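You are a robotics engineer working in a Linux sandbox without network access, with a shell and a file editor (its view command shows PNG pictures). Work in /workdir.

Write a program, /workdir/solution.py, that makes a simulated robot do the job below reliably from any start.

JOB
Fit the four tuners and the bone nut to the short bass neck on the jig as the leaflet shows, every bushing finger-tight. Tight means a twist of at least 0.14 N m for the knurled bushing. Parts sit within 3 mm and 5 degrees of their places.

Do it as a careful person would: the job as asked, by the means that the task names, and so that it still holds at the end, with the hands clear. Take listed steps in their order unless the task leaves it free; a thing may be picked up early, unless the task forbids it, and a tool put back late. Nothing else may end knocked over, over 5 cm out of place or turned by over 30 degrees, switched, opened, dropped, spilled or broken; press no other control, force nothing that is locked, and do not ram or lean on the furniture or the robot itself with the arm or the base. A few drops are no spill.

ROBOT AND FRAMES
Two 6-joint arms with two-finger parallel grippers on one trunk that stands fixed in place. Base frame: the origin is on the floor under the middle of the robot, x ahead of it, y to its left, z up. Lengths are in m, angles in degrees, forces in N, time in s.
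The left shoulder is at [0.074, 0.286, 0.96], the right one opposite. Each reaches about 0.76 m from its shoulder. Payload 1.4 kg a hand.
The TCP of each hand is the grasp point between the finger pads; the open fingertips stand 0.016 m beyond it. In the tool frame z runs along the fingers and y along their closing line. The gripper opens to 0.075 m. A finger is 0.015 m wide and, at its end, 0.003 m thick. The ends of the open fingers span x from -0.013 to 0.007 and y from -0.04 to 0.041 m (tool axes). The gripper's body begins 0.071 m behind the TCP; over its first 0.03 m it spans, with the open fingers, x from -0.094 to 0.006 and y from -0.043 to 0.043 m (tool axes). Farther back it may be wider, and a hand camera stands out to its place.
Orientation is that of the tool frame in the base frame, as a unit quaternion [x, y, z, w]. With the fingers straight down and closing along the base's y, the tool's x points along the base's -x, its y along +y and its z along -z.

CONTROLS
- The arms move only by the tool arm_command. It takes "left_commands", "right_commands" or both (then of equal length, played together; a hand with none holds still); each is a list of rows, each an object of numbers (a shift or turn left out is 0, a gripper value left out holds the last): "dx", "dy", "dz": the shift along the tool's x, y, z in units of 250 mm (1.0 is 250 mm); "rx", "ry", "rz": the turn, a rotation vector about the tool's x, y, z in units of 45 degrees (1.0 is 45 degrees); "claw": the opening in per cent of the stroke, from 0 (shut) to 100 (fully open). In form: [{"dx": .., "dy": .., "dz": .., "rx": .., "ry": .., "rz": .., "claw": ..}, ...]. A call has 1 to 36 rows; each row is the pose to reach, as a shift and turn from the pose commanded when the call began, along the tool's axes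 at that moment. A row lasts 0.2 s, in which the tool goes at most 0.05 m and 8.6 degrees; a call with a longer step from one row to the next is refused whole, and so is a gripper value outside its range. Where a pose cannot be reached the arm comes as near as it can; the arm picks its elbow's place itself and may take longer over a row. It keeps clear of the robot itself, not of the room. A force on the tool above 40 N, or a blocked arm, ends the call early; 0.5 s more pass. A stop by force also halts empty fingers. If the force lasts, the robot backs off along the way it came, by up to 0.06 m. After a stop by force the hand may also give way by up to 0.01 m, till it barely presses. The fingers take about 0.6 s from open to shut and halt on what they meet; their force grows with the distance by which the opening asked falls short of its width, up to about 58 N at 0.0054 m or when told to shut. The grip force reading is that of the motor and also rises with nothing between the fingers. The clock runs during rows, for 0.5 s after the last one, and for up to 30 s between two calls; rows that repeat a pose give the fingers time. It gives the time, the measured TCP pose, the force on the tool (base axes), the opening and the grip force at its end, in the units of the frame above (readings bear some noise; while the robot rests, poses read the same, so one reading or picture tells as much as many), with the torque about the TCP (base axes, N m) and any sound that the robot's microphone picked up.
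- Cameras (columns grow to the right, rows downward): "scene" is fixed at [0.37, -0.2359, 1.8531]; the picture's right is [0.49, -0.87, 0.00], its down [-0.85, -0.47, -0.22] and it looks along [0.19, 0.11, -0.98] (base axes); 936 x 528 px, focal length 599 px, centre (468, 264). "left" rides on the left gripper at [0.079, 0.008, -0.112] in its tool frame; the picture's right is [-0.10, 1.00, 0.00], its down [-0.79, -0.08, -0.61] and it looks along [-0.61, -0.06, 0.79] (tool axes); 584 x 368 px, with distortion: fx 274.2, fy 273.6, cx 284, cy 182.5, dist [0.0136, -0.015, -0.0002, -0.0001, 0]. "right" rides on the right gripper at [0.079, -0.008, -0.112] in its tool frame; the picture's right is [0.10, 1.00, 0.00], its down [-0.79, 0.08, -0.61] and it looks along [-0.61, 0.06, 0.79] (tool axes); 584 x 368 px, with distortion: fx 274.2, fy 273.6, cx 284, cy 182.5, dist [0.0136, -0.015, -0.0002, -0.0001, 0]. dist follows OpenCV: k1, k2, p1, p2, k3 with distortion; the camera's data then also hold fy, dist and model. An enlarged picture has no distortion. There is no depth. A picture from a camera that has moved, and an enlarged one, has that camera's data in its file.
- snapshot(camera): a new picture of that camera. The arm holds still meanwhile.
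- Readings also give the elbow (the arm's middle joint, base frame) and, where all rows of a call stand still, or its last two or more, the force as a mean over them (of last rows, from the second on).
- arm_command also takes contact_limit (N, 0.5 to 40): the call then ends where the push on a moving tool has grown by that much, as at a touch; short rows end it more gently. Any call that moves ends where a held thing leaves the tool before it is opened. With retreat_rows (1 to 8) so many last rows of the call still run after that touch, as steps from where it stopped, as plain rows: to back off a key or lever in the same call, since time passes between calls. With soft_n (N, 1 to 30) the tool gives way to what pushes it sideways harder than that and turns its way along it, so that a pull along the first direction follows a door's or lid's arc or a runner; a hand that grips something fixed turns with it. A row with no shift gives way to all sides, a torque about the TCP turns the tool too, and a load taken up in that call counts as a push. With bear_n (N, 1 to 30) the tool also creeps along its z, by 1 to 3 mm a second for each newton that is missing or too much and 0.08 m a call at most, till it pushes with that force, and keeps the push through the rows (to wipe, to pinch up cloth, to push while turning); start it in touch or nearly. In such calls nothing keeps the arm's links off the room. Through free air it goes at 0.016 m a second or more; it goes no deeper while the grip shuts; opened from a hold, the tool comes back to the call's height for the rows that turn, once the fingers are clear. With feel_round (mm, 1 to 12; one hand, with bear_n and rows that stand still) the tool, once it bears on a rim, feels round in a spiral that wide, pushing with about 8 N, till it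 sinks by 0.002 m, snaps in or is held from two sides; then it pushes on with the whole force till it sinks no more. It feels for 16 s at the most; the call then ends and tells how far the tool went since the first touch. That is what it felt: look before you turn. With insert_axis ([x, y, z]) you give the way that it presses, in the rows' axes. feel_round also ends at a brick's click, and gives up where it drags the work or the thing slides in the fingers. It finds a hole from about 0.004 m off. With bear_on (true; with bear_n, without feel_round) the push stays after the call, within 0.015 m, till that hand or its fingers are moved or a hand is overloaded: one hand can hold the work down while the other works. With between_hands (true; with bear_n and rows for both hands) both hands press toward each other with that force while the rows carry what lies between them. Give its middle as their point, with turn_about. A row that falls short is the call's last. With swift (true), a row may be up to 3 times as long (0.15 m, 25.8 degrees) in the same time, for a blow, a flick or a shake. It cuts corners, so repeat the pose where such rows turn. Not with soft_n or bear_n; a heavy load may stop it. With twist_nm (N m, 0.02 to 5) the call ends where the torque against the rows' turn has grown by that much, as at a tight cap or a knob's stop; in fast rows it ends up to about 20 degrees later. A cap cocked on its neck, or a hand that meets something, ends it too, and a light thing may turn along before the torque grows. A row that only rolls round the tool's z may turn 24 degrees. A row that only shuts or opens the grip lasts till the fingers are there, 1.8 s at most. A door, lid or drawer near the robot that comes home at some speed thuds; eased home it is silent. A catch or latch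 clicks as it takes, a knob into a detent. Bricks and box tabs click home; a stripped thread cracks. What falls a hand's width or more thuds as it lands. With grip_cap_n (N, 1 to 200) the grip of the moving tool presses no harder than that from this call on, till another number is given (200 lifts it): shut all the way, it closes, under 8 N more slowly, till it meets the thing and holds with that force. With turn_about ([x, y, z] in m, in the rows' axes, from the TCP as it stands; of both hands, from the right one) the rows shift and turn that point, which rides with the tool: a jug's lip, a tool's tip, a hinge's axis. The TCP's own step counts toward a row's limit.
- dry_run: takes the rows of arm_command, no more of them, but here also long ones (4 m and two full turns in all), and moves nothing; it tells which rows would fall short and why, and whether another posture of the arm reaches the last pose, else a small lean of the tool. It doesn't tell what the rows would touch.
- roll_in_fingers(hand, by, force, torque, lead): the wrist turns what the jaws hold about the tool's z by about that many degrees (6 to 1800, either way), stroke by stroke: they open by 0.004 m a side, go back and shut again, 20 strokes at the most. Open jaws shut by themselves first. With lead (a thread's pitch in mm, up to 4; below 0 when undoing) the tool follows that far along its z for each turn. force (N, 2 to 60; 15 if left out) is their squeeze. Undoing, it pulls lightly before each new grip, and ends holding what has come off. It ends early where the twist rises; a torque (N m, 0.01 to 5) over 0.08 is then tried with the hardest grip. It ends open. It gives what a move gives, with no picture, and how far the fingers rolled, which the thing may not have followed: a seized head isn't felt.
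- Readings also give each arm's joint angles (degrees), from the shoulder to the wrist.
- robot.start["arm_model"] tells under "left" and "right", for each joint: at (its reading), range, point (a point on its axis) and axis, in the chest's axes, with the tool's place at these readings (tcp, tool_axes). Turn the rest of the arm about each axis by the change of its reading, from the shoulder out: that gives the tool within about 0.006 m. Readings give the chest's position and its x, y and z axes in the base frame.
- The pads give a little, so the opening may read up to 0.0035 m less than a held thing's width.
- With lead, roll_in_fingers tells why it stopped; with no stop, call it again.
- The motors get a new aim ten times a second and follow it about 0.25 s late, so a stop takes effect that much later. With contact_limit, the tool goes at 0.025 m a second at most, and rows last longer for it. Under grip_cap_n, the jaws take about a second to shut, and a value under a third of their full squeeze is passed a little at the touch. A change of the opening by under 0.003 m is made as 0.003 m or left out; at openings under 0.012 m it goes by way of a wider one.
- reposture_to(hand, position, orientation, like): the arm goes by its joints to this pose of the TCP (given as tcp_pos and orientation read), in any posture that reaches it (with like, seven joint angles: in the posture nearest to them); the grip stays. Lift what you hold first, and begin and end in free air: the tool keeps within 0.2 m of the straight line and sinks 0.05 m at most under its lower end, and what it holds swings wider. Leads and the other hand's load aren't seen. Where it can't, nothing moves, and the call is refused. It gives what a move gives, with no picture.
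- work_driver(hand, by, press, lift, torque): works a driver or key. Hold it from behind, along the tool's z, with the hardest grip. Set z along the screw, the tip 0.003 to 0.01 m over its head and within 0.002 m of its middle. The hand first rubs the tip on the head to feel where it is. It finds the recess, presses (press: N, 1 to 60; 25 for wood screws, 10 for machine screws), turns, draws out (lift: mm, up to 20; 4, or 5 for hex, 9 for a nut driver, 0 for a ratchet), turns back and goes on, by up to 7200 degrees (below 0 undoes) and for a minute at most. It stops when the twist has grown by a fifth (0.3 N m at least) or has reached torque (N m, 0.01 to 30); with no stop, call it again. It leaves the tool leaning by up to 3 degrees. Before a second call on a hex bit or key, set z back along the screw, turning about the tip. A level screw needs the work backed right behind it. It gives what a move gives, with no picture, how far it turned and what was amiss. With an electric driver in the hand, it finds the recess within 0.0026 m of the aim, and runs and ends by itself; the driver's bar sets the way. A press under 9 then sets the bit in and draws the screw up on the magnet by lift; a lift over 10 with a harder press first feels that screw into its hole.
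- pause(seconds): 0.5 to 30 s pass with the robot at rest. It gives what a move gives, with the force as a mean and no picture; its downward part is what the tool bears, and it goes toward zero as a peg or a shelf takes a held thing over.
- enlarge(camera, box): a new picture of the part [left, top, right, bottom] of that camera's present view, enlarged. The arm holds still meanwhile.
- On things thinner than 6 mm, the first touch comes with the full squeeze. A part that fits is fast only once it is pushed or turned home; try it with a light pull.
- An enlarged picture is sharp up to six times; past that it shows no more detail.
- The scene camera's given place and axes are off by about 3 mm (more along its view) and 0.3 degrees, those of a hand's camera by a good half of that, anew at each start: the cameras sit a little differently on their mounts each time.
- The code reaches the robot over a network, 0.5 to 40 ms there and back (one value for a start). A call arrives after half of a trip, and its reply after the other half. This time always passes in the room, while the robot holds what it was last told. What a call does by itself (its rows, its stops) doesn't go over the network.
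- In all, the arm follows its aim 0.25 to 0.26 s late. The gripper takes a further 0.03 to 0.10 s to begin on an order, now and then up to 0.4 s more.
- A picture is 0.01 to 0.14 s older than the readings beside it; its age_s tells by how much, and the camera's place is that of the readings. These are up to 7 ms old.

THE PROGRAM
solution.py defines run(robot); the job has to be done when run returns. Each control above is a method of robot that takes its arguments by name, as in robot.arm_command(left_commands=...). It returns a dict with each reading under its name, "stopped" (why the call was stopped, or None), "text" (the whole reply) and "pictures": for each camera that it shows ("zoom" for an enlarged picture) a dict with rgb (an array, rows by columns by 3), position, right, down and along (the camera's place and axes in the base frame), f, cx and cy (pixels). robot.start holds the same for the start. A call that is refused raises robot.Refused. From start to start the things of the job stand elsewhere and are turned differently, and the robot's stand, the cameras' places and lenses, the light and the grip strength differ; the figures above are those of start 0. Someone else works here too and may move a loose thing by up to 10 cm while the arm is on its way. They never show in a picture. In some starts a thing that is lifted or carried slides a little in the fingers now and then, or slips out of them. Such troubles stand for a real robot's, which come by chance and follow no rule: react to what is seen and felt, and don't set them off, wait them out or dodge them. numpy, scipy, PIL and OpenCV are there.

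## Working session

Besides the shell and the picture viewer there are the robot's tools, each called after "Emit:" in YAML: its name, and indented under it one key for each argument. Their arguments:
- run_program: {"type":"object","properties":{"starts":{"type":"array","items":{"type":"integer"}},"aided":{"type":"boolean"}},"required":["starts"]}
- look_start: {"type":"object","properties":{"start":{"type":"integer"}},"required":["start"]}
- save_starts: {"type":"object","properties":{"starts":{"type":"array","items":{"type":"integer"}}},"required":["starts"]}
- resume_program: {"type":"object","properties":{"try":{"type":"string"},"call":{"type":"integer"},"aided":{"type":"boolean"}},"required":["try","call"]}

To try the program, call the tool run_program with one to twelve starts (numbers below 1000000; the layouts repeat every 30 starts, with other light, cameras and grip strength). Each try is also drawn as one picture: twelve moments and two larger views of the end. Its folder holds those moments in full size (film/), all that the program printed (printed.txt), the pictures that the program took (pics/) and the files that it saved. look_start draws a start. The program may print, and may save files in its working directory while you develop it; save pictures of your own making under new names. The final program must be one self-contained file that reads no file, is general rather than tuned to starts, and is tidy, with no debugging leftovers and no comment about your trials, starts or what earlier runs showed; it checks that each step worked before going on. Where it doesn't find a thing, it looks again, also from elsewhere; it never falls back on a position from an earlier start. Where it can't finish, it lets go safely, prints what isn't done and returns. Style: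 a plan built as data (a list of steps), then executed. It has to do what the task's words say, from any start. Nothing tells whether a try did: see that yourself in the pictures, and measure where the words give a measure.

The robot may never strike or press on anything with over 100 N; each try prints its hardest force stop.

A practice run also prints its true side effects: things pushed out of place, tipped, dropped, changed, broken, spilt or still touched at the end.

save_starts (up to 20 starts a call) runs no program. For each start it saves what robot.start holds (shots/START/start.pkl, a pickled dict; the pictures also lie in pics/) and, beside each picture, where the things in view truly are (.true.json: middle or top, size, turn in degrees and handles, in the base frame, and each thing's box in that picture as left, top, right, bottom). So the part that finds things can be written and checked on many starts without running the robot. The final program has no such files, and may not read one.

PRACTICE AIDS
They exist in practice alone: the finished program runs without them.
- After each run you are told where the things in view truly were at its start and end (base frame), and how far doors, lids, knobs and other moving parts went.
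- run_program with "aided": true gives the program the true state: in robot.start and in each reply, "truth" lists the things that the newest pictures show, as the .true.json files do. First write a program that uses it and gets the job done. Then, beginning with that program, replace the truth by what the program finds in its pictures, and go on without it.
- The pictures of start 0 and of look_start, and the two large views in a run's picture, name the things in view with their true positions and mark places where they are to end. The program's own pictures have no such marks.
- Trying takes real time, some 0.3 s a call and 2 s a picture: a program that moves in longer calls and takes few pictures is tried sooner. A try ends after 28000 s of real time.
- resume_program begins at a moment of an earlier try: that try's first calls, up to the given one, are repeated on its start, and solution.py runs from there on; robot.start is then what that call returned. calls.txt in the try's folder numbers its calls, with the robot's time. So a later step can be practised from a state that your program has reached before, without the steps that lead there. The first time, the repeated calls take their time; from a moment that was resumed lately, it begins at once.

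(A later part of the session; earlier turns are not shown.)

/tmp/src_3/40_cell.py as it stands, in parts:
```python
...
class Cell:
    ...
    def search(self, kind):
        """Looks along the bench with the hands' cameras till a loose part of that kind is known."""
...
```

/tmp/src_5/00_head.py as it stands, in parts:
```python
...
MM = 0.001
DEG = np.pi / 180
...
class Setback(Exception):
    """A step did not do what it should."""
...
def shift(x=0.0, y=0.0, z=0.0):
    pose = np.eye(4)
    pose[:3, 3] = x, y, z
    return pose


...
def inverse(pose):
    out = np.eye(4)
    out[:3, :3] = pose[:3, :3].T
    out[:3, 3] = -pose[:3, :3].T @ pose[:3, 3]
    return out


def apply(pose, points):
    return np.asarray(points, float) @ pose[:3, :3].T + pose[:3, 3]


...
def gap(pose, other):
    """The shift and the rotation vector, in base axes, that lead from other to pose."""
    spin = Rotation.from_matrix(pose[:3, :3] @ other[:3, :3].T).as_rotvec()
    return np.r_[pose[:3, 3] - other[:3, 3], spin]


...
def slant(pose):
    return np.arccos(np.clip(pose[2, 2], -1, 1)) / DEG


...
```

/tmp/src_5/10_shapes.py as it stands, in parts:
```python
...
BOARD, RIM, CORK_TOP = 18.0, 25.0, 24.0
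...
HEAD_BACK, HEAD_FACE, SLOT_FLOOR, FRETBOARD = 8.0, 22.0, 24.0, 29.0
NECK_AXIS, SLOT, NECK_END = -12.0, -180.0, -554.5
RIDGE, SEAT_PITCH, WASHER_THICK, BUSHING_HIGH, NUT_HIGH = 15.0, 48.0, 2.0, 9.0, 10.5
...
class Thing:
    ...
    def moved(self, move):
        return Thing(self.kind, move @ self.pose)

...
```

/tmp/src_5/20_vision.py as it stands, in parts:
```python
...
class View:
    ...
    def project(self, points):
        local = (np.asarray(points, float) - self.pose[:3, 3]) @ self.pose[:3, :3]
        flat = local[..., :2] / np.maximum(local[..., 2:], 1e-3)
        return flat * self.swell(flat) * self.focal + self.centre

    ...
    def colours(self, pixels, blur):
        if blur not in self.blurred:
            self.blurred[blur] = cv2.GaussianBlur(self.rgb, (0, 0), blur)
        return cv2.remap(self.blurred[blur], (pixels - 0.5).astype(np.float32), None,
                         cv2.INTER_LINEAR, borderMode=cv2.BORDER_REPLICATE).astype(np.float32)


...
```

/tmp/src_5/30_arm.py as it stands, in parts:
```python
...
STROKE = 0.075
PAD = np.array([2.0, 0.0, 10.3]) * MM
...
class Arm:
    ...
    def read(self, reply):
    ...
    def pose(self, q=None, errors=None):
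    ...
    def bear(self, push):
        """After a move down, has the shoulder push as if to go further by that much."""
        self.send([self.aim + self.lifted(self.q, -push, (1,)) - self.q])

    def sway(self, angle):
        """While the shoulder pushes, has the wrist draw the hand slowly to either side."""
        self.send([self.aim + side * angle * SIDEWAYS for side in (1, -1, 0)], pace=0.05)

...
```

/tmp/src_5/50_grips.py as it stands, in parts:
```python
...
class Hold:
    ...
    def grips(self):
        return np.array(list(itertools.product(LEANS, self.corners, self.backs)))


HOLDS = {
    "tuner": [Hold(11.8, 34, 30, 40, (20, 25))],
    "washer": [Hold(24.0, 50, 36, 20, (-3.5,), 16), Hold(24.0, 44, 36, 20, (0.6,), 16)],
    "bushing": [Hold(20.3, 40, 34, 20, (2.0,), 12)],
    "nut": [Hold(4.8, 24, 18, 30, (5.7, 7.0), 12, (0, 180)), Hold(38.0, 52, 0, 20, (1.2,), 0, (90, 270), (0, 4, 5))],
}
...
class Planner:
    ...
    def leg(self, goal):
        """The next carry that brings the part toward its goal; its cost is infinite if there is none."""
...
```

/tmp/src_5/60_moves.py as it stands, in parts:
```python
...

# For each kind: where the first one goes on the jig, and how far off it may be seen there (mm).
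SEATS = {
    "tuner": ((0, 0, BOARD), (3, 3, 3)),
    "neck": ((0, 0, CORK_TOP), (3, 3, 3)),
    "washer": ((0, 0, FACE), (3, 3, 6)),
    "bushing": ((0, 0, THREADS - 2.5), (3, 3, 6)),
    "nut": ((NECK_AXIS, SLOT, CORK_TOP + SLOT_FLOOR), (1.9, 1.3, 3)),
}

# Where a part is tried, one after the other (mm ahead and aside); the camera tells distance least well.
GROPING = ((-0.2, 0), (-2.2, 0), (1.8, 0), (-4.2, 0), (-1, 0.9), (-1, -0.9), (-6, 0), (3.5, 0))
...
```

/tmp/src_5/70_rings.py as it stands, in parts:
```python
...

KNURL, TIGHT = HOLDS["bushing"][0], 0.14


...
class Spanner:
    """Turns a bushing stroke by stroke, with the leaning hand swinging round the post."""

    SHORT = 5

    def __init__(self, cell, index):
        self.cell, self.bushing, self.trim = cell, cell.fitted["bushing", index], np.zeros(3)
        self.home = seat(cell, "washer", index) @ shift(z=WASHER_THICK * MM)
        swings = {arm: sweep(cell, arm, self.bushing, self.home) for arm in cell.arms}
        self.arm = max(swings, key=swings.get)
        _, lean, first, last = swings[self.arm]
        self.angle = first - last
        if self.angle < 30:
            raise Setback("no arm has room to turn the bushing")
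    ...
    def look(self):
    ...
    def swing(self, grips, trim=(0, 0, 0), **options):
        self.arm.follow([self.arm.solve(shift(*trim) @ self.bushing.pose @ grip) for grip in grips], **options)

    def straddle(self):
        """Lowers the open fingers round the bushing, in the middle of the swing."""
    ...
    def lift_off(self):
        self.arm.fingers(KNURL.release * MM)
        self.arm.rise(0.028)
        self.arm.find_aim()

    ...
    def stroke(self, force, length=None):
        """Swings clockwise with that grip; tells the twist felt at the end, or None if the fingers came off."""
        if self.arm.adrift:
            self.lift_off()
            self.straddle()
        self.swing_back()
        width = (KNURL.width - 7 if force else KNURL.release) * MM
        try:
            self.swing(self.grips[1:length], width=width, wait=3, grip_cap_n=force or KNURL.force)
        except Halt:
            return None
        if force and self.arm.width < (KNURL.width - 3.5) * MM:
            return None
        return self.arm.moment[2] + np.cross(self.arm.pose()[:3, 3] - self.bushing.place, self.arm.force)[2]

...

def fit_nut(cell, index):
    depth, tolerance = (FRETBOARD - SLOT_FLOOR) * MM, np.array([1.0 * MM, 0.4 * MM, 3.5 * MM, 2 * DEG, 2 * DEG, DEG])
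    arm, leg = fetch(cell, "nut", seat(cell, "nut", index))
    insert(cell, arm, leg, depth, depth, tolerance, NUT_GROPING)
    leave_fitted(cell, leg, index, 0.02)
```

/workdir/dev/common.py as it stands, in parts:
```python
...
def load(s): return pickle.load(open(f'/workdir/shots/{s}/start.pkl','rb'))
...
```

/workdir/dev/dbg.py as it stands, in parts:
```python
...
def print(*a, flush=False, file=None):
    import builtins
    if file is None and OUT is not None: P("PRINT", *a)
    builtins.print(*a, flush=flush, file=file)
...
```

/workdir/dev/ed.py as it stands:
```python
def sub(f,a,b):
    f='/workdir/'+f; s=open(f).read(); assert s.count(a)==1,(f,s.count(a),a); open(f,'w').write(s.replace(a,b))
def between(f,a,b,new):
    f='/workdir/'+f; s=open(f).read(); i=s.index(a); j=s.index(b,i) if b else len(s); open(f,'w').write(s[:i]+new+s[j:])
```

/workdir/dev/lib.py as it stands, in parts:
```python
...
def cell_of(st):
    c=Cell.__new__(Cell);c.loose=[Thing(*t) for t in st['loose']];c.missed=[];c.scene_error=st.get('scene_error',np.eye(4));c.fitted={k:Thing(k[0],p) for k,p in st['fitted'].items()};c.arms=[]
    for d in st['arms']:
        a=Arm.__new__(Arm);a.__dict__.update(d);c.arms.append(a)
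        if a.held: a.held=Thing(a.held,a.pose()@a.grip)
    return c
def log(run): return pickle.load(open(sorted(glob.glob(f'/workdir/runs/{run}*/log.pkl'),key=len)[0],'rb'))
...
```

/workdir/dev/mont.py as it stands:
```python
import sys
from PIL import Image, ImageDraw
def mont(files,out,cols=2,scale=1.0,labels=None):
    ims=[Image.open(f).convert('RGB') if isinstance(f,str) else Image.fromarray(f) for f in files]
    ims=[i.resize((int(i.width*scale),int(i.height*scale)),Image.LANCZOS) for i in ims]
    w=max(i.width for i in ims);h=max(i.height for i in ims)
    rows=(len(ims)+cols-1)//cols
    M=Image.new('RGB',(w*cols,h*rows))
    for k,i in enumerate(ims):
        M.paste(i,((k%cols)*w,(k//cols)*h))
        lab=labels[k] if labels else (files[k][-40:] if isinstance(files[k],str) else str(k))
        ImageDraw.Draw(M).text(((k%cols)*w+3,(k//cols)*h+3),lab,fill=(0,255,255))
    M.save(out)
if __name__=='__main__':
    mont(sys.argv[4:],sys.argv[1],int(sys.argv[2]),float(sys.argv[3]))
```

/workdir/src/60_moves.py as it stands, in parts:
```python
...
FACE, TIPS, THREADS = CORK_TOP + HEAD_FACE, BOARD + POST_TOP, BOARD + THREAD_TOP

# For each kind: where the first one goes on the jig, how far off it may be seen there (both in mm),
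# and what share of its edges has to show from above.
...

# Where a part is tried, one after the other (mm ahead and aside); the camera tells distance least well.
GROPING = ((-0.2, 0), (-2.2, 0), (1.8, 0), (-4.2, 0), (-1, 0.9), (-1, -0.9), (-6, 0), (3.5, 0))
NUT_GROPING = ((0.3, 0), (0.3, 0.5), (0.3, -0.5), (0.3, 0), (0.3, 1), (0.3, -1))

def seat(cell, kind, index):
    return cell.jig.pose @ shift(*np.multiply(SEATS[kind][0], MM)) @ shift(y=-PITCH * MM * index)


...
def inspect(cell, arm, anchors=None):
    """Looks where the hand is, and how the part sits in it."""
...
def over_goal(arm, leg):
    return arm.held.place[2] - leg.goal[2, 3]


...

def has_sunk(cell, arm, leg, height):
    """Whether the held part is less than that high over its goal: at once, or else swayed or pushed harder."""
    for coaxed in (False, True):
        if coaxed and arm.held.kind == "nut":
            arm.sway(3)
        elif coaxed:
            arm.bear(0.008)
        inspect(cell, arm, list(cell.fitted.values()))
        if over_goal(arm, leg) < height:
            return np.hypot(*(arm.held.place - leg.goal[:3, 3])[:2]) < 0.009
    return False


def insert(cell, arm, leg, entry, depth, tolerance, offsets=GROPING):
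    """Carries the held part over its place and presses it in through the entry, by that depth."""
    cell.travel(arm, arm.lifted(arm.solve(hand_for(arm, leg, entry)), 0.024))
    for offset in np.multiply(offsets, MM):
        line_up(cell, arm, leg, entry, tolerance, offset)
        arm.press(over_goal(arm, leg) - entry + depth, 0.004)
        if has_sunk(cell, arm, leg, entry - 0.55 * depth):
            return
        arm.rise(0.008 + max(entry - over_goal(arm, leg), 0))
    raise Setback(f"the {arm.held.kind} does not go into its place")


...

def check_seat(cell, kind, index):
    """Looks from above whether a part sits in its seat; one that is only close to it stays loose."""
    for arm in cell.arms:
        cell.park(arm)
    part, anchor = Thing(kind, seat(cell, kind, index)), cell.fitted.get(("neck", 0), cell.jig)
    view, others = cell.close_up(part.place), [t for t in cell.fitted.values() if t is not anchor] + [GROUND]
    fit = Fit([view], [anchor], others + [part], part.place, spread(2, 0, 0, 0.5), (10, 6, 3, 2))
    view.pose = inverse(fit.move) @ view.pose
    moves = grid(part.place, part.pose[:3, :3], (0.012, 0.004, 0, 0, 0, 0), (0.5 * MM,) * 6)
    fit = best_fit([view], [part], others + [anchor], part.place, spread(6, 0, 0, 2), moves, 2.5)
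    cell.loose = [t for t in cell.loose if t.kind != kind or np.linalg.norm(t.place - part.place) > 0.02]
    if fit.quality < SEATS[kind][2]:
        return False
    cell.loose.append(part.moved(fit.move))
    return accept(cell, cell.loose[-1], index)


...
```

```bash
cd /workdir; cat > dev/t113.py <<'EOF'
import sys; sys.path.insert(0,'/workdir/dev')
from lib import *
import re,os
for d in sorted(glob.glob('/workdir/runs/044*')+glob.glob('/workdir/runs/035*')):
    L=pickle.load(open(d+'/log.pkl','rb')); txt=open(d+'/log.txt').read(); S={s['n']:s for s in pickle.load(open(d+'/sends.pkl','rb'))}
    idx=None
    for line in txt.split('\n'):
        m=re.search(r'STEP bushing (\d) tight',line)
        if m: idx=int(m[1])-1; print(os.path.basename(d),idx)
        m=re.match(r'\[(\d+) .*STROKE f(200|0) .*twist (\S+)',line)
        if not m or m[3]=='None': continue
        n=int(m[1]); e=[e for e in L if e['n']<n and e['tag']=='look'][-1]; s=S[n]
        c=cell_of(e['state']); a=[a for a in c.arms if a.name==e['arm']][0]
        home=seat(c,'washer',idx)@shift(z=.002)
        out=[]
        for q in (s['q0'],s['q1']):
            T=a.pose(q); p=apply(T,PAD)-home[:3,3]; y=T[:3,1]; f=np.cross(y,(0,0,1))
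            out.append(np.array([p@f,p@y,p[2]])/MM)
        dyaw=gap(a.pose(s['q1']),a.pose(s['q0']))[5]/DEG
        if m[2]=='0' or float(m[3])>0.11: print('  ',n,'f'+m[2],'tw',m[3],'w %.1f'%(s['width']/MM),out[0].round(1),out[1].round(1),'lean %.0f dyaw %.1f'%(180-slant(T),dyaw),'lag',(s['aims'][-1]-s['r1']).round(1))
EOF
python dev/t113.py
```

```text
035_start15 0
   287 f0 tw 0.04 w 34.0 [ 0.4 -1.1 11.6] [0.4 0.3 9.3] lean 64 dyaw -26.6 lag [-0.1 -2.2  1.  -1.2 -0.7 -0.8]
   373 f0 tw 0.08 w 33.5 [-1.6 -1.1  7.3] [0.8 0.1 5. ] lean 68 dyaw -27.8 lag [-0.1 -0.6  0.6 -0.2 -0.7 -0.7]
   388 f200 tw 0.27 w 19.8 [-0.8  0.3  5.3] [0.3 3.4 6.5] lean 68 dyaw -26.5 lag [-0.1 -0.2  0.7 -1.  -1.9 -1.2]
   391 f200 tw 0.39 w 19.5 [0.9 0.6 7.5] [1.2 3.5 8.3] lean 68 dyaw -25.8 lag [-0.2 -0.1  0.9 -1.3 -2.6 -1.9]
035_start15 1
   435 f0 tw 0.09 w 33.8 [-0.7 -2.9 12.5] [ 1.3 -0.3 12.7] lean 64 dyaw -26.8 lag [-0.1 -2.1  0.9 -1.1 -0.5 -0.8]
   523 f0 tw 0.03 w 33.5 [ 1.4  1.  10.5] [ 1.1 -0.4  7.8] lean 48 dyaw -25.7 lag [-0.1 -2.   0.4 -0.5 -0.4 -0.7]
   535 f200 tw 0.32 w 19.2 [ 0.6 -0.1  8.2] [ 1.   2.3 10.5] lean 48 dyaw -23.9 lag [-0.2 -1.7  0.6 -1.2 -2.1 -2.1]
   538 f200 tw 0.43 w 19.8 [-0.5  0.2  8.9] [ 1.2  3.1 11.4] lean 48 dyaw -23.9 lag [-0.2 -1.6  0.6 -1.2 -2.1 -2.2]
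035_start15 2
   582 f0 tw 0.03 w 33.8 [ 1.5  1.2 13.4] [ 0.2 -0.2 11.6] lean 60 dyaw -27.3 lag [-0.1 -2.   0.3 -0.4 -0.4 -0.6]
   665 f200 tw 0.38 w 19.2 [ 1.4 -2.2  8.8] [ 1.7  2.6 11. ] lean 61 dyaw -25.0 lag [-0.3 -1.6  0.5 -0.8 -2.4 -2. ]
   668 f200 tw 0.18 w 19.5 [-0.3  1.7  8.1] [1.6 2.9 9.5] lean 60 dyaw -26.1 lag [-0.1 -1.8  0.9 -1.4 -1.5 -1.4]
   671 f200 tw 0.27 w 19.5 [ 0.  -0.8  9.3] [ 0.2  2.6 11.4] lean 60 dyaw -25.1 lag [-0.4 -1.5  1.1 -2.4 -2.5 -1.8]
035_start16 0
   294 f0 tw 0.08 w 33.8 [ 1.6  0.3 12.2] [ 0.6  1.3 10.6] lean 44 dyaw -27.5 lag [-0.1 -2.   0.8 -0.8 -0.9 -0.7]
   356 f200 tw 0.18 w 19.2 [-2.   1.9  5.2] [0.1 1.7 8.4] lean 44 dyaw -26.7 lag [-0.2 -1.6  0.9 -1.6 -1.5 -2. ]
   363 f200 tw 0.46 w 19.7 [-0.1 -0.1  8.1] [ 1.5  0.9 10.3] lean 44 dyaw -25.6 lag [-0.1 -1.6  1.3 -2.  -1.6 -3.4]
   366 f200 tw 0.44 w 19.7 [ 2.2 -1.  10.2] [ 2.2  1.5 11.7] lean 44 dyaw -25.1 lag [-0.2 -1.7  1.8 -2.5 -2.4 -3.7]
035_start16 1
   401 f0 tw 0.06 w 33.8 [-0.4  0.1 13.1] [-0.5  1.  11.5] lean 52 dyaw -27.0 lag [-0.1 -1.8  0.8 -1.1 -0.8 -0.6]
   482 f200 tw 0.39 w 19.7 [-0.4  0.4  7.6] [1.9 1.2 9.5] lean 53 dyaw -25.9 lag [-0.1 -1.5  0.7 -0.8 -1.7 -2. ]
   485 f200 tw 0.44 w 19.7 [0.3 0.5 8.1] [ 0.7  1.3 10.3] lean 53 dyaw -25.4 lag [-0.2 -1.2  0.4 -1.  -1.8 -2.6]
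035_start16 2
   521 f0 tw -0.01 w 33.6 [ 0.5 -0.9 14.6] [-0.1  0.1 13.2] lean 48 dyaw -27.0 lag [-0.2 -1.7  0.7 -0.9 -0.8 -0.8]
   580 f200 tw 0.44 w 19.2 [ 1.6 -0.1  5.4] [4.4 1.1 8.9] lean 49 dyaw -25.4 lag [-0.1 -2.3  1.8 -1.9 -2.5 -3.4]
   587 f200 tw 0.29 w 19.2 [-2.7 -0.7  7.7] [2.7 0.8 9.2] lean 49 dyaw -25.7 lag [-0.2 -2.1  1.6 -1.9 -2.1 -2.8]
035_start16 3
   624 f0 tw 0.07 w 34.1 [-0.5  0.6 12.5] [-0.3  0.9 11.4] lean 52 dyaw -27.1 lag [-0.1 -1.6  0.4 -0.7 -0.6 -0.8]
   685 f200 tw 0.48 w 19.4 [-0.5  0.3  5.8] [1.6 1.3 8.2] lean 52 dyaw -25.7 lag [-0.2 -1.6  0.9 -1.2 -1.8 -2.2]
   688 f200 tw 0.55 w 19.4 [ 2.7 -1.   9.8] [ 2.4  0.6 11.2] lean 53 dyaw -25.5 lag [-0.3 -1.4  1.  -1.2 -2.3 -2.6]
035_start3 0
   267 f0 tw 0.03 w 33.8 [ 0.3  2.5 11.5] [-0.5 -0.5 12.2] lean 44 dyaw -27.5 lag [-0.3 -1.9  0.7 -0.7 -0.9 -0.8]
   324 f200 tw 0.37 w 19.8 [0.5 0.6 7.7] [2.  1.5 9.1] lean 44 dyaw -26.4 lag [-0.1 -1.6  0.7 -0.9 -1.6 -1.9]
   327 f200 tw 0.43 w 19.8 [ 0.5 -1.2  8. ] [0.9 1.6 9.2] lean 44 dyaw -25.9 lag [-0.1 -1.4  0.4 -0.9 -1.6 -2.5]
035_start3 1
   356 f0 tw 0.08 w 33.8 [ 0.6  2.4 11.5] [-1.7  0.1 11.3] lean 44 dyaw -28.0 lag [-0.3 -1.6  0.2 -0.3 -0.9 -0.6]
   413 f200 tw 0.47 w 19.3 [-0.2 -1.3  8.2] [0.1 1.6 9.6] lean 44 dyaw -26.0 lag [-0.2 -1.3  0.5 -1.2 -1.5 -2.6]
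   416 f200 tw 0.19 w 19.3 [0.9 0.1 8.6] [ 1.6  1.6 10.2] lean 45 dyaw -26.4 lag [-0.2 -1.4  0.7 -1.  -1.9 -1.6]
   419 f200 tw 0.23 w 19.6 [0.5 1.7 7.9] [1.4 1.9 9.4] lean 45 dyaw -26.5 lag [-0.1 -1.2  0.  -0.2 -1.6 -1.5]
   424 f200 tw 0.54 w 19.3 [-2.2  0.7  4.7] [-2.9  1.5  7.7] lean 44 dyaw -25.7 lag [-0.4 -1.3  0.5 -1.8 -1.4 -3.2]
035_start3 2
   456 f0 tw 0.10 w 34.0 [ 1.   2.7 11.8] [-0.5 -0.6 12.2] lean 40 dyaw -27.8 lag [-0.2 -1.8  0.7 -0.6 -0.6 -0.7]
   507 f200 tw 0.59 w 19.6 [-0.2  0.4  7.7] [1.5 0.9 9. ] lean 40 dyaw -25.3 lag [-0.  -1.4  0.3 -0.7 -1.4 -3. ]
   512 f200 tw 0.44 w 19.1 [-1.6  0.8  5.1] [-2.1  1.1  7.6] lean 40 dyaw -25.9 lag [-0.3 -1.5  0.7 -1.7 -1.5 -2.7]
035_start3 3
   570 f0 tw 0.09 w 33.8 [-0.9  0.8 11.6] [-1.   0.2 10.5] lean 52 dyaw -27.6 lag [-0.2 -1.9  1.  -1.3 -0.7 -0.7]
   645 f200 tw 0.37 w 19.6 [-0.  -0.5  7.4] [1.5 1.1 8.4] lean 52 dyaw -26.2 lag [-0.1 -1.5  0.7 -1.  -1.5 -1.8]
   648 f200 tw 0.46 w 19.3 [0.4 0.  8.7] [ 1.5  1.2 10.1] lean 53 dyaw -25.9 lag [-0.1 -1.1  0.2 -0.5 -1.6 -2.3]
035_start5 0
   279 f0 tw 0.02 w 33.8 [-0.1 -0.6 14.9] [-0.1  2.1 12. ] lean 60 dyaw -26.9 lag [-0.2 -1.8  0.5 -0.8 -0.8 -0.6]
   361 f200 tw 0.13 w 19.6 [ 0.4 -1.7  7.9] [1.7 2.1 8.5] lean 60 dyaw -26.1 lag [-0.3 -1.9  0.8 -0.7 -1.6 -1.1]
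   364 f200 tw 0.13 w 19.6 [-0.   0.6  8.7] [1.2 2.2 9.3] lean 60 dyaw -26.3 lag [-0.2 -1.7  0.7 -0.9 -1.2 -1.2]
   367 f200 tw 0.18 w 19.6 [-0.3  0.6  9.5] [ 0.4  2.2 10.4] lean 61 dyaw -26.5 lag [-0.2 -1.3  0.1 -0.3 -1.3 -0.9]
   370 f200 tw 0.17 w 19.6 [0.8 1.3 7.8] [0.6 2.2 8.8] lean 60 dyaw -26.2 lag [-0.3 -1.7  0.7 -0.9 -1.7 -1.2]
   373 f200 tw 0.17 w 19.6 [ 0.4 -0.3  7.9] [2.1 2.  8.3] lean 60 dyaw -26.2 lag [-0.2 -2.   1.1 -1.  -1.4 -1.3]
   376 f200 tw 0.16 w 19.6 [ 0.9 -1.5  8.7] [0.8 2.1 9. ] lean 60 dyaw -26.5 lag [-0.2 -1.6  0.3 -0.4 -1.2 -1.1]
   379 f200 tw 0.19 w 19.8 [-0.2 -1.5  8.3] [1.3 1.8 9.2] lean 60 dyaw -26.2 lag [-0.3 -1.7  0.9 -1.1 -1.6 -1.3]
   382 f200 tw 0.20 w 19.8 [-0.2 -0.   8.2] [0.9 1.8 9. ] lean 61 dyaw -25.9 lag [-0.4 -1.7  0.4 -0.3 -1.9 -1.4]
035_start5 1
   421 f0 tw 0.06 w 33.8 [ 1.9 -0.  14.4] [-0.   0.6 11.5] lean 60 dyaw -26.5 lag [-0.3 -1.9  0.3 -0.4 -0.9 -0.6]
   492 f200 tw 0.34 w 19.6 [0.8 0.  6.7] [0.9 2.  7.3] lean 61 dyaw -25.5 lag [-0.4 -2.   0.6 -0.6 -2.3 -1.6]
   495 f200 tw 0.45 w 19.6 [-0.5 -0.1  7.6] [0.1 1.7 8.6] lean 60 dyaw -24.9 lag [-0.5 -1.8  0.7 -1.2 -2.3 -2. ]
035_start5 2
   570 f0 tw 0.06 w 33.8 [-0.1 -0.2 14.3] [ 0.9 -0.9 13.2] lean 60 dyaw -26.5 lag [-0.3 -2.   0.7 -0.7 -0.9 -0.7]
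   639 f200 tw 0.22 w 19.3 [-0.3 -0.7  7.3] [-0.2  1.8  8.5] lean 60 dyaw -26.0 lag [-0.3 -1.7  0.3 -1.  -1.6 -1.1]
   645 f200 tw 0.14 w 19.6 [0.6 1.  8.9] [0.8 1.8 9.9] lean 60 dyaw -25.9 lag [-0.3 -1.7  0.7 -1.2 -1.8 -1.1]
   648 f200 tw 0.15 w 19.8 [-0.9 -0.4  8.1] [-0.3  1.8  9.1] lean 60 dyaw -25.6 lag [-0.4 -1.7  0.5 -1.2 -2.1 -1.3]
   651 f200 tw 0.12 w 19.8 [0.3 0.7 8. ] [-0.5  2.   9.3] lean 60 dyaw -25.8 lag [-0.4 -1.6  0.2 -0.8 -2.  -1.2]
   654 f200 tw 0.15 w 19.8 [-0.2 -1.2  9.4] [-0.   1.7 10.3] lean 61 dyaw -25.7 lag [-0.4 -1.5  0.2 -0.6 -2.1 -1.2]
   657 f200 tw 0.16 w 19.8 [ 0.1 -0.3  7.5] [-0.7  1.6  8.4] lean 60 dyaw -25.9 lag [-0.3 -1.6  0.1 -0.8 -1.7 -1.2]
   660 f200 tw 0.14 w 19.8 [0.1 1.  7.6] [-0.7  1.4  8.5] lean 60 dyaw -25.7 lag [-0.4 -1.7  0.3 -0.9 -2.  -1.2]
   666 f200 tw 0.19 w 19.8 [-0.1 -0.3  7. ] [-0.8  1.7  8.1] lean 60 dyaw -25.5 lag [-0.4 -1.7  0.6 -1.3 -2.2 -1.4]
   669 f200 tw 0.17 w 19.8 [ 0.  -0.9  7.6] [-0.5  1.5  8.7] lean 60 dyaw -26.0 lag [-0.3 -1.7  0.3 -0.9 -1.8 -1.2]
   672 f200 tw 0.18 w 19.8 [ 0.3 -0.7  7.4] [-0.3  1.6  8.3] lean 60 dyaw -25.4 lag [-0.3 -1.8  0.5 -1.  -1.9 -1.5]
   675 f200 tw 0.27 w 19.8 [0.6 1.1 7.9] [0.1 1.8 8.9] lean 60 dyaw -25.8 lag [-0.3 -1.7  0.4 -0.8 -1.9 -1.2]
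   678 f200 tw 0.21 w 19.8 [ 0.8 -0.   7.8] [-0.4  1.3  8.6] lean 60 dyaw -25.6 lag [-0.4 -1.8  0.3 -0.9 -1.9 -1.4]
   681 f200 tw 0.21 w 19.8 [0.1 0.1 7.9] [-0.7  1.5  8.9] lean 61 dyaw -25.8 lag [-0.4 -1.6  0.2 -0.7 -2.1 -1.4]
   684 f200 tw 0.22 w 19.8 [-0.8 -1.6  8.2] [-0.1  1.6  9.2] lean 60 dyaw -25.6 lag [-0.4 -1.8  0.7 -1.3 -2.1 -1.3]
   687 f200 tw 0.21 w 19.8 [0.2 0.1 7.5] [-0.3  1.7  8.7] lean 60 dyaw -25.9 lag [-0.3 -1.7  0.5 -1.3 -1.6 -1.2]
   693 f200 tw 0.26 w 19.8 [ 0.5 -0.3  6.5] [-1.   1.5  7.3] lean 60 dyaw -25.6 lag [-0.3 -1.7  0.1 -0.8 -1.8 -1.6]
   696 f200 tw 0.23 w 19.8 [-0.3 -0.   7.7] [-0.8  1.4  8.6] lean 60 dyaw -25.4 lag [-0.4 -1.7  0.3 -1.  -2.  -1.7]
035_start5 3
   749 f0 tw 0.04 w 34.0 [ 1.3  0.2 14.3] [ 0.4  0.2 10.4] lean 56 dyaw -26.9 lag [-0.2 -2.1  0.8 -0.8 -0.9 -0.5]
   824 f200 tw 0.39 w 19.6 [-0.6  0.9  7.8] [0.8 1.6 8.2] lean 57 dyaw -25.2 lag [-0.5 -1.8  0.8 -0.9 -2.6 -2. ]
   827 f200 tw 0.32 w 19.6 [-0.1 -0.8  7.4] [0.8 1.6 7.8] lean 56 dyaw -25.5 lag [-0.4 -1.9  1.  -1.2 -2.3 -1.9]
035_start9 0
   363 f0 tw 0.06 w 33.8 [-0.5  1.3 10.6] [-1.   0.7  8.4] lean 64 dyaw -27.0 lag [-0.2 -1.9  0.6 -1.  -0.6 -0.5]
   476 f0 tw 0.08 w 33.5 [-0.2  0.8  6.3] [-0.1 -0.4  6. ] lean 64 dyaw -27.7 lag [-0.3 -1.8  0.8 -1.1 -0.8 -0.6]
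   486 f200 tw 0.31 w 19.4 [-1.5  0.   6.3] [-0.6  1.2  7.8] lean 64 dyaw -25.7 lag [-0.4 -1.5  0.7 -1.4 -2.1 -1.9]
   489 f200 tw 0.36 w 19.4 [0.8 1.6 6.4] [2.  2.7 8.1] lean 64 dyaw -25.4 lag [-0.3 -1.8  1.1 -0.9 -2.3 -2. ]
035_start9 1
   541 f0 tw 0.06 w 33.8 [ 1.6  2.  12.8] [-1.9  0.3 12. ] lean 56 dyaw -27.4 lag [-0.4 -1.6 -0.  -0.7 -1.  -0.7]
   626 f200 tw 0.40 w 19.4 [1.1 0.3 7.3] [1.9 2.7 9.5] lean 57 dyaw -25.3 lag [-0.3 -1.7  0.5 -0.5 -2.2 -2. ]
   629 f200 tw 0.14 w 19.4 [ 1.2 -0.5  7.5] [0.1 2.1 8.5] lean 56 dyaw -26.4 lag [-0.3 -1.6  0.2 -0.6 -1.6 -1.2]
   635 f200 tw 0.20 w 19.4 [0.6 0.8 7. ] [1.3 2.4 8.6] lean 56 dyaw -26.6 lag [-0.1 -1.7  0.7 -1.  -1.2 -1.6]
   638 f200 tw 0.23 w 19.8 [2.3 0.2 7.3] [1.9 2.5 9.1] lean 56 dyaw -26.4 lag [-0.1 -1.8  1.1 -1.4 -1.3 -1.7]
035_start9 2
   692 f0 tw 0.04 w 33.8 [-1.3 -1.8 15.3] [-0.1  2.4 10. ] lean 56 dyaw -27.9 lag [-0.1 -2.   0.6 -0.9 -0.6 -0.5]
   779 f200 tw 0.19 w 19.1 [-1.6  1.5  5.2] [-0.5  2.8  7.9] lean 56 dyaw -26.8 lag [-0.2 -1.4  0.3 -1.  -1.3 -1.3]
   782 f200 tw 0.47 w 19.4 [-1.  -1.   8.7] [ 0.5  2.3 10. ] lean 56 dyaw -25.5 lag [-0.4 -1.4  0.3 -0.6 -2.3 -2.5]
   785 f200 tw 0.46 w 19.1 [-0.  -0.6  8.7] [-1.7  2.4 10.3] lean 56 dyaw -25.7 lag [-0.5 -1.   0.1 -1.3 -2.2 -2.4]
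035_start9 3
   865 f0 tw 0.00 w 33.8 [-2.8 -1.2 14.6] [ 1.2  2.4 13.7] lean 60 dyaw -27.9 lag [-0.  -1.8  0.4 -0.9 -0.6 -0.6]
   947 f0 tw 0.07 w 34.2 [-2.5 -0.1 10.5] [0.7 1.  8.8] lean 56 dyaw -28.1 lag [-0.2 -2.   0.6 -1.  -0.8 -0.6]
   995 f200 tw 0.23 w 19.1 [0.9 0.5 5.9] [-0.2  3.6  8.1] lean 56 dyaw -26.9 lag [-0.2 -1.6  0.1 -0.9 -1.8 -1.6]
   998 f200 tw 0.27 w 19.8 [-0.1  0.7  8.3] [ 0.6  3.3 10.3] lean 56 dyaw -26.7 lag [-0.2 -1.5  0.2 -0.9 -1.8 -1.7]
   1027 f0 tw -0.01 w 34.2 [-1.6  0.8  5.1] [0.4 2.  6.2] lean 64 dyaw -26.2 lag [-0.1 -1.8  0.3 -0.9 -0.6 -0.5]
   1033 f200 tw 0.41 w 19.1 [ 0.5 -0.2  8. ] [-0.2  3.   9. ] lean 64 dyaw -23.8 lag [-0.5 -1.7  1.  -2.4 -2.9 -2.3]
   1036 f200 tw 0.40 w 19.1 [-1.3 -0.4  6.4] [-1.   2.9  7.6] lean 64 dyaw -23.8 lag [-0.5 -1.6  0.6 -2.  -2.8 -2.5]
044_start150 3
   459 f0 tw 0.04 w 33.7 [ 2.1  2.3 15.2] [ 0.3  1.  11.4] lean 60 dyaw -27.9 lag [-0.1 -2.1  0.9 -1.1 -0.8 -0.4]
   630 f200 tw 0.24 w 19.2 [1.1 0.2 6.6] [1.2 5.8 9.2] lean 60 dyaw -26.1 lag [ 0.  -1.8  0.7 -1.  -2.  -1.4]
   633 f200 tw 0.54 w 19.2 [0.1 0.3 7.7] [-0.   6.1 10.3] lean 60 dyaw -25.0 lag [-0.1 -1.4  0.5 -1.4 -2.7 -2.5]
044_start151 2
   400 f0 tw 0.07 w 33.6 [-0.9 -1.5 12.6] [ 0.9  1.6 11.4] lean 48 dyaw -28.1 lag [-0.2 -1.9  0.9 -1.1 -0.8 -0.7]
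   460 f200 tw 0.12 w 19.6 [-0.   0.3  7.4] [1.5 2.  9. ] lean 48 dyaw -27.8 lag [-0.2 -1.4  0.4 -0.7 -1.  -1.1]
   474 f200 tw 0.38 w 19.2 [0.5 1.1 5.9] [2.1 2.2 8.4] lean 48 dyaw -26.9 lag [-0.1 -1.6  0.7 -1.  -1.5 -2.1]
   477 f200 tw 0.29 w 19.2 [-1.2 -1.2  7.3] [0.7 2.  9. ] lean 48 dyaw -26.9 lag [-0.3 -1.6  1.  -1.7 -1.7 -1.8]
044_start152 1
   325 f0 tw 0.05 w 33.6 [ 1.8  1.4 12.1] [ 0.7  0.9 13.1] lean 52 dyaw -28.0 lag [-0.1 -1.7  0.4 -0.6 -0.6 -0.6]
   394 f200 tw 0.30 w 19.2 [-1.6 -0.3  5.9] [-0.5  2.4  8.2] lean 52 dyaw -26.7 lag [-0.2 -1.5  0.4 -1.4 -1.5 -2. ]
   397 f200 tw 0.23 w 19.7 [-0.2 -0.8  9.8] [ 2.1  2.3 11.3] lean 52 dyaw -26.8 lag [-0.1 -1.4  0.8 -1.4 -1.6 -1.7]
044_start154 3
   450 f0 tw 0.08 w 34.0 [ 1.   1.8 15.7] [ 0.3  0.5 13. ] lean 48 dyaw -28.4 lag [-0.2 -1.8  0.7 -1.1 -0.7 -0.7]
   523 f200 tw 0.31 w 19.3 [ 0.5 -0.1  5.1] [0.7 2.  8.9] lean 48 dyaw -26.9 lag [-0.1 -1.4  0.2 -0.9 -1.1 -2.1]
   526 f200 tw 0.22 w 19.2 [ 1.8  0.  10.5] [ 4.2  1.8 12.7] lean 49 dyaw -27.3 lag [-0.  -1.5  1.1 -1.3 -1.4 -1.6]
   529 f200 tw 0.23 w 19.3 [0.6 0.  7.9] [ 2.4  2.6 10. ] lean 48 dyaw -27.1 lag [-0.1 -1.7  1.1 -1.6 -1.4 -1.5]
   532 f200 tw 0.22 w 19.3 [ 0.2 -0.2  9.1] [ 2.9  2.2 11.4] lean 48 dyaw -27.2 lag [-0.1 -1.6  1.2 -1.7 -1.5 -1.5]
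   535 f200 tw 0.16 w 19.3 [ 1.  -1.1  8.1] [ 2.2  2.3 10.8] lean 48 dyaw -27.6 lag [-0.1 -1.5  0.8 -1.4 -1.1 -1.3]
   538 f200 tw 0.14 w 19.3 [-0.4  0.1  8.3] [ 2.2  2.3 10.9] lean 48 dyaw -27.1 lag [-0.2 -1.5  0.8 -1.3 -1.5 -1.5]
   541 f200 tw 0.14 w 19.3 [-0.5 -0.9  7.6] [ 2.1  2.6 10.3] lean 48 dyaw -27.5 lag [-0.1 -1.5  0.7 -1.2 -1.1 -1.2]
   544 f200 tw 0.19 w 19.5 [-0.2  0.2  7.9] [ 2.1  2.  10.4] lean 48 dyaw -27.2 lag [-0.2 -1.7  1.1 -1.7 -1.5 -1.5]
   550 f200 tw 0.20 w 19.5 [-0.5  0.3  7.5] [ 3.   2.5 10.1] lean 49 dyaw -27.3 lag [-0.1 -1.5  0.5 -0.6 -1.5 -1.2]
   553 f200 tw 0.20 w 19.5 [ 1.8 -2.4  8.1] [ 2.2  2.8 10.4] lean 48 dyaw -27.4 lag [-0.  -1.4  0.5 -1.  -1.2 -1.5]
   556 f200 tw 0.24 w 19.5 [-0.1  0.1  7.4] [1.7 2.5 9.7] lean 49 dyaw -27.3 lag [-0.2 -1.5  0.3 -0.6 -1.6 -1.4]
   559 f200 tw 0.20 w 19.5 [0.7 0.  8.5] [ 2.8  2.2 11. ] lean 48 dyaw -27.2 lag [-0.1 -1.6  1.  -1.3 -1.5 -1.5]
   562 f200 tw 0.23 w 19.6 [-0.4  0.   7.1] [2.1 2.6 9.7] lean 48 dyaw -27.2 lag [-0.1 -1.5  0.6 -1.  -1.3 -1.6]
   565 f200 tw 0.26 w 19.5 [ 0.5 -0.2  9.4] [ 2.8  2.5 12.1] lean 49 dyaw -27.0 lag [-0.1 -1.3  0.8 -1.3 -1.6 -1.6]
   568 f200 tw 0.46 w 19.3 [-0.5  0.6  6.5] [2.1 2.5 9.2] lean 48 dyaw -26.5 lag [-0.  -1.6  0.8 -1.3 -1.4 -2.8]
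044_start156 1
   378 f0 tw 0.07 w 34.1 [ 1.7 -0.4 14.7] [ 0.7  1.  11.5] lean 52 dyaw -27.4 lag [-0.2 -2.1  1.  -1.5 -0.8 -0.5]
   459 f200 tw 0.27 w 19.2 [0.2 0.2 8.4] [ 2.   2.2 10.4] lean 52 dyaw -26.1 lag [-0.3 -1.7  1.  -1.4 -2.2 -1.7]
   462 f200 tw 0.37 w 19.8 [ 0.1 -0.1  9.5] [ 0.7  2.7 10.9] lean 53 dyaw -26.0 lag [-0.3 -1.3  0.2 -1.  -2.3 -1.9]
044_start158 3
   470 f0 tw 0.04 w 34.2 [-1.4 -0.3 11.8] [-1.7  0.9 10.2] lean 52 dyaw -28.0 lag [-0.3 -1.5 -0.4 -0.2 -0.6 -0.6]
   557 f200 tw 0.19 w 19.8 [0.  0.3 9.1] [ 0.9  2.9 10.1] lean 52 dyaw -26.9 lag [-0.2 -1.4  0.6 -1.3 -1.6 -1.5]
   560 f200 tw 0.15 w 19.5 [-1.5 -0.4  7.1] [1.5 3.1 9.6] lean 52 dyaw -26.8 lag [-0.2 -1.5  0.5 -0.9 -1.7 -1.3]
   563 f200 tw 0.46 w 19.5 [-0.9 -0.1  7.4] [-0.2  3.3  9.3] lean 53 dyaw -26.0 lag [-0.3 -1.1 -0.5 -0.3 -2.1 -2.4]
   566 f200 tw 0.46 w 19.5 [0.5 1.3 7.5] [0.3 3.2 9.9] lean 52 dyaw -25.8 lag [-0.4 -1.5  0.7 -1.6 -2.5 -2.4]
044_start160 0
   312 f0 tw 0.06 w 33.8 [-0.2  0.6 12.7] [-0.7  0.7  9. ] lean 48 dyaw -27.3 lag [-0.3 -2.1  0.6 -0.5 -0.6 -0.3]
   378 f200 tw 0.45 w 19.2 [0.3 0.5 8. ] [0.6 2.5 9.5] lean 48 dyaw -25.4 lag [-0.3 -1.5  0.6 -1.  -2.  -2. ]
   381 f200 tw 0.19 w 19.6 [ 0.7 -1.5  9.3] [ 1.8  2.1 11.2] lean 49 dyaw -26.2 lag [-0.2 -1.3  0.3 -0.4 -1.6 -1.1]
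   384 f200 tw 0.21 w 19.6 [-0.5  1.   6.5] [1.2 2.6 9.4] lean 48 dyaw -26.0 lag [-0.2 -1.4  0.4 -0.6 -1.4 -1.4]
   387 f200 tw 0.23 w 19.6 [-0.9 -0.7  7.9] [0.3 2.4 9.8] lean 49 dyaw -26.1 lag [-0.3 -1.1 -0.2 -0.1 -1.6 -1.1]
044_start161 1
   384 f0 tw 0.03 w 33.9 [-0.  -1.  15.6] [-0.1  1.5 11.3] lean 60 dyaw -25.7 lag [-0.3 -2.   0.7 -1.1 -0.9 -0.6]
   482 f200 tw 0.36 w 19.1 [1.2 0.6 8.2] [1.6 1.8 9.4] lean 61 dyaw -24.6 lag [-0.4 -1.8  0.6 -0.6 -2.  -1.7]
   485 f200 tw 0.33 w 19.7 [-0.2 -0.7  8.5] [2.3 1.7 9.4] lean 61 dyaw -24.6 lag [-0.4 -1.9  1.  -0.9 -1.9 -1.5]
044_start163 1
   321 f0 tw 0.05 w 33.8 [ 1.7  2.5 10.9] [-0.9  1.5 10.2] lean 48 dyaw -27.2 lag [-0.2 -1.5  0.2 -0.4 -0.6 -0.4]
   369 f200 tw 0.17 w 19.4 [0.3 0.1 7.1] [1.9 2.5 8.5] lean 48 dyaw -26.8 lag [ 0.1 -1.2  0.4 -0.7 -0.9 -0.7]
   372 f200 tw 0.35 w 19.8 [ 2.1  0.  10. ] [ 3.3  2.2 11.3] lean 49 dyaw -25.8 lag [-0.  -1.1  0.5 -0.5 -1.8 -1.6]
   375 f200 tw 0.38 w 19.4 [ 1.4 -0.2  9.8] [ 1.1  1.7 11.1] lean 49 dyaw -25.7 lag [-0.2 -1.   0.6 -1.2 -1.8 -2.1]
044_start165 0
   296 f0 tw 0.03 w 33.8 [-3.   0.9 10.5] [-1.1  0.5 10. ] lean 52 dyaw -28.2 lag [-0.2 -1.9  0.2 -0.7 -0.6 -0.7]
   386 f200 tw 0.56 w 19.4 [-1.1  0.3  7.8] [0.1 3.  9.4] lean 52 dyaw -25.2 lag [-0.3 -1.5  0.3 -0.8 -2.7 -2.9]
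   389 f200 tw 0.42 w 19.0 [ 2.7 -0.7 11.1] [ 3.9  2.6 13. ] lean 53 dyaw -25.8 lag [-0.2 -1.7  1.  -0.6 -2.4 -2.6]
044_start17 0
   283 f0 tw 0.04 w 34.1 [ 0.9  2.4 12.5] [0.5 0.9 9. ] lean 60 dyaw -28.2 lag [-0.1 -2.3  1.2 -1.5 -0.3 -0.7]
   379 f200 tw 0.33 w 19.7 [-0.3  0.8  6.9] [2.  3.9 8.7] lean 60 dyaw -26.3 lag [-0.2 -1.8  1.  -1.1 -2.  -1.9]
   382 f200 tw 0.53 w 19.5 [1.6 0.  9.4] [ 0.7  3.9 11. ] lean 60 dyaw -25.4 lag [-0.3 -1.3  0.5 -1.2 -2.8 -2.5]
044_start44 1
   304 f0 tw 0.04 w 33.8 [ 0.2 -2.2 13.9] [ 0.3  0.5 12.7] lean 48 dyaw -26.9 lag [-0.3 -1.8  0.5 -0.7 -0.8 -0.6]
   367 f200 tw 0.18 w 19.5 [-0.2  0.5  7.7] [1.8 1.5 8.6] lean 48 dyaw -26.2 lag [-0.3 -1.9  1.1 -1.3 -1.3 -1.2]
   370 f200 tw 0.37 w 19.8 [ 0.6 -1.1 10. ] [ 2.4  1.2 10.7] lean 49 dyaw -25.5 lag [-0.3 -1.8  0.9 -1.1 -1.7 -1.8]
   373 f200 tw 0.49 w 19.5 [-0.3  0.1  9.4] [ 1.9  1.7 10.5] lean 49 dyaw -25.1 lag [-0.4 -1.6  0.8 -1.2 -2.  -2.4]
```

```bash
cd /workdir; cat > /tmp/ed2.py <<'EOF'
import sys; sys.path.insert(0, "/workdir/dev")
from ed import sub, between
f = "src/60_moves.py"
between(f, "# For each kind: where the first", "# Where a part is tried", '''# For each kind: where the first one goes on the jig, and how far off it may be seen there (mm).
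SEATS = {
    "tuner": ((0, 0, BOARD), (3, 3, 3)),
    "neck": ((0, 0, CORK_TOP), (3, 3, 3)),
    "washer": ((0, 0, FACE), (3, 3, 6)),
    "bushing": ((0, 0, THREADS - 2.5), (3, 3, 6)),
    "nut": ((NECK_AXIS, SLOT, CORK_TOP + SLOT_FLOOR), (2.1, 1.3, 3)),
}

''')
sub(f, "NUT_GROPING = ((0.3, 0), (0.3, 0.5), (0.3, -0.5), (0.3, 0), (0.3, 1), (0.3, -1))",
 "NUT_GROPING = ((0.4, 0), (0.4, 0.4), (0.4, -0.4), (-0.4, 0), (1.2, 0), (0.4, 1), (0.4, -1), (-1, 0), (1.8, 0))")
sub(f, "    if fit.quality < SEATS[kind][2]:\n        return False", 
 "    if fit.quality < 0.47 or (kind == \"nut\" and not is_bone(view, part.moved(fit.move), anchor)):\n        return False")
between(f, "def has_sunk(", "def insert(", '''def has_sunk(cell, arm, leg, height):
    """Whether the held part is less than that high over its goal, at once or after some coaxing.

    The nut is swayed into its slot, along which nothing centres it; the other parts are pushed harder.
    """
    nut = arm.held.kind == "nut"
    for coaxed in (False, True):
        if coaxed and nut:
            arm.sway(3)
        elif coaxed:
            arm.bear(0.008)
        inspect(cell, arm, list(cell.fitted.values()))
        if over_goal(arm, leg) < height:
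            off = apply(inverse(leg.goal), arm.held.place)
            return abs(off[0]) < 0.0013 if nut else np.hypot(*off[:2]) < 0.009
    return False


''')
sub(f, "def check_seat(", '''def is_bone(view, nut, neck):
    """Whether a nut is paler than the head; the floor of the empty slot has much the same outline."""
    spots = [apply(nut.pose, (0, 0, NUT_HIGH * MM)), apply(neck.pose, (-0.03, -0.15, HEAD_FACE * MM))]
    nut_blue, head_blue = view.colours(view.project(spots)[None], 2.0)[0, :, 2]
    return nut_blue > 1.35 * head_blue


def check_seat(''')
f = "src/70_rings.py"
sub(f, 'KNURL, TIGHT = HOLDS["bushing"][0], 0.14\n', '''KNURL = HOLDS["bushing"][0]

# The twist that counts as tight, and the most that the joints' friction adds to its reading (N m).
TIGHT, FRICTION = 0.14, 0.1
''')
sub(f, '''    SHORT = 5

''', '')
between(f, "        width = (KNURL.width - 7 if force", "def fit_nut(", '''        try:
            self.swing(self.grips[1:length], width=(KNURL.width - 7) * MM, wait=3, grip_cap_n=force)
        except Halt:
            return None
        if self.arm.width < (KNURL.width - 3.5) * MM:
            return None
        return self.arm.moment[2] + np.cross(self.arm.pose()[:3, 3] - self.bushing.place, self.arm.force)[2]

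    def is_tight(self):
        """Short strokes with the hardest grip, till the bushing has twice borne the twist or runs freely."""
        twists = []
        for length in (5, 4, 6, 3) * 2:
            twists.append(self.stroke(200, length) or TIGHT)
            if sum(twist > TIGHT + FRICTION for twist in twists) == 2:
                return True
            if max(twists) < 1.25 * FRICTION:
                break
        return False


def tighten(cell, index):
    """Runs a bushing down with long, light strokes and makes it tight with short, hard ones."""
    spanner, tight = Spanner(cell, index), False
    spanner.straddle()
    for _ in range(6 + int(3000 / spanner.angle)):
        free = spanner.stroke(KNURL.force) is not None
        spanner.bushing.pose = shift(z=-min(spanner.angle / 360 * MM, max(spanner.height, 0))) @ spanner.bushing.pose
        tight = (spanner.height < 0.3 * MM or not free) and spanner.is_tight()
        if tight:
            break
    spanner.lift_off()
    spanner.look()
    if not tight or spanner.height > 1.2 * MM:
        raise Setback("the bushing is not tight on its washer")


''')
EOF
python /tmp/ed2.py; sed -i 's/^        print(os.path.basename(d),n,.q %.2f n %d.%(fit.quality,fit.count).*$/        sp=[apply(p.pose,(0,0,NUT_HIGH*MM)),apply(anchor.pose,(-0.03,-0.15,HEAD_FACE*MM))]; b=view.colours(view.project(sp)[None],2.0)[0,:,2]; print("%s:%d q%.2f r%.2f %s"%(os.path.basename(d)[-6:],n,fit.quality,b[0]\/b[1],is_bone(view,p,anchor)),end=" | ")/' dev/t112.py; python dev/t112.py
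```

```text
tart16:716 q0.90 r2.38 True | start3:722 q0.95 r2.22 True | start5:875 q0.94 r2.26 True | start9:1122 q0.96 r2.27 True | art135:221 q0.43 r0.83 False | art135:505 q0.93 r2.40 True | art135:601 q0.96 r2.38 True | tart17:200 q0.52 r0.56 False | tart17:555 q0.52 r0.60 False | tart17:577 q0.53 r0.61 False | tart17:601 q0.52 r0.58 False | tart17:625 q0.51 r0.60 False | tart17:647 q0.51 r0.57 False | tart18:223 q0.45 r0.51 False | tart18:546 q0.87 r2.28 True | tart18:579 q0.90 r2.31 True | tart32:233 q0.45 r0.91 False | tart32:614 q0.91 r2.54 True | tart46:220 q0.43 r0.37 False | tart46:457 q0.92 r2.02 True | tart75:159 q0.36 r0.40 False | tart75:439 q0.87 r2.84 True | tart75:520 q0.89 r2.79 True | tart76:245 q0.42 r0.28 False | tart76:538 q0.87 r2.63 True | tart97:231 q0.46 r0.95 False | tart97:561 q0.96 r2.59 True | tart97:612 q0.94 r2.61 True | art150:705 q0.91 r2.53 True | art150:739 q0.93 r2.59 True | art151:537 q0.89 r2.42 True | art151:573 q0.66 r2.42 True | art151:614 q0.66 r2.44 True | art151:654 q0.66 r2.41 True | art151:694 q0.66 r2.44 True | art152:555 q0.65 r0.66 False | art152:607 q0.92 r2.17 True | art154:607 q0.93 r2.53 True | art156:604 q0.90 r2.21 True | art156:637 q0.90 r2.21 True | art156:682 q0.94 r2.19 True | art158:613 q0.92 r2.34 True | art158:659 q0.93 r2.32 True | art158:693 q0.93 r2.35 True | art158:734 q0.96 r2.32 True | art160:542 q0.72 r2.30 True | art160:578 q0.95 r2.26 True | art161:583 q0.95 r2.39 True | art163:505 q0.94 r2.53 True | art165:564 q0.91 r2.42 True | art165:603 q0.92 r2.41 True | tart17:549 q0.90 r2.00 True | tart17:585 q0.90 r1.97 True | tart17:617 q0.90 r1.96 True | tart44:501 q0.87 r2.76 True | 
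```

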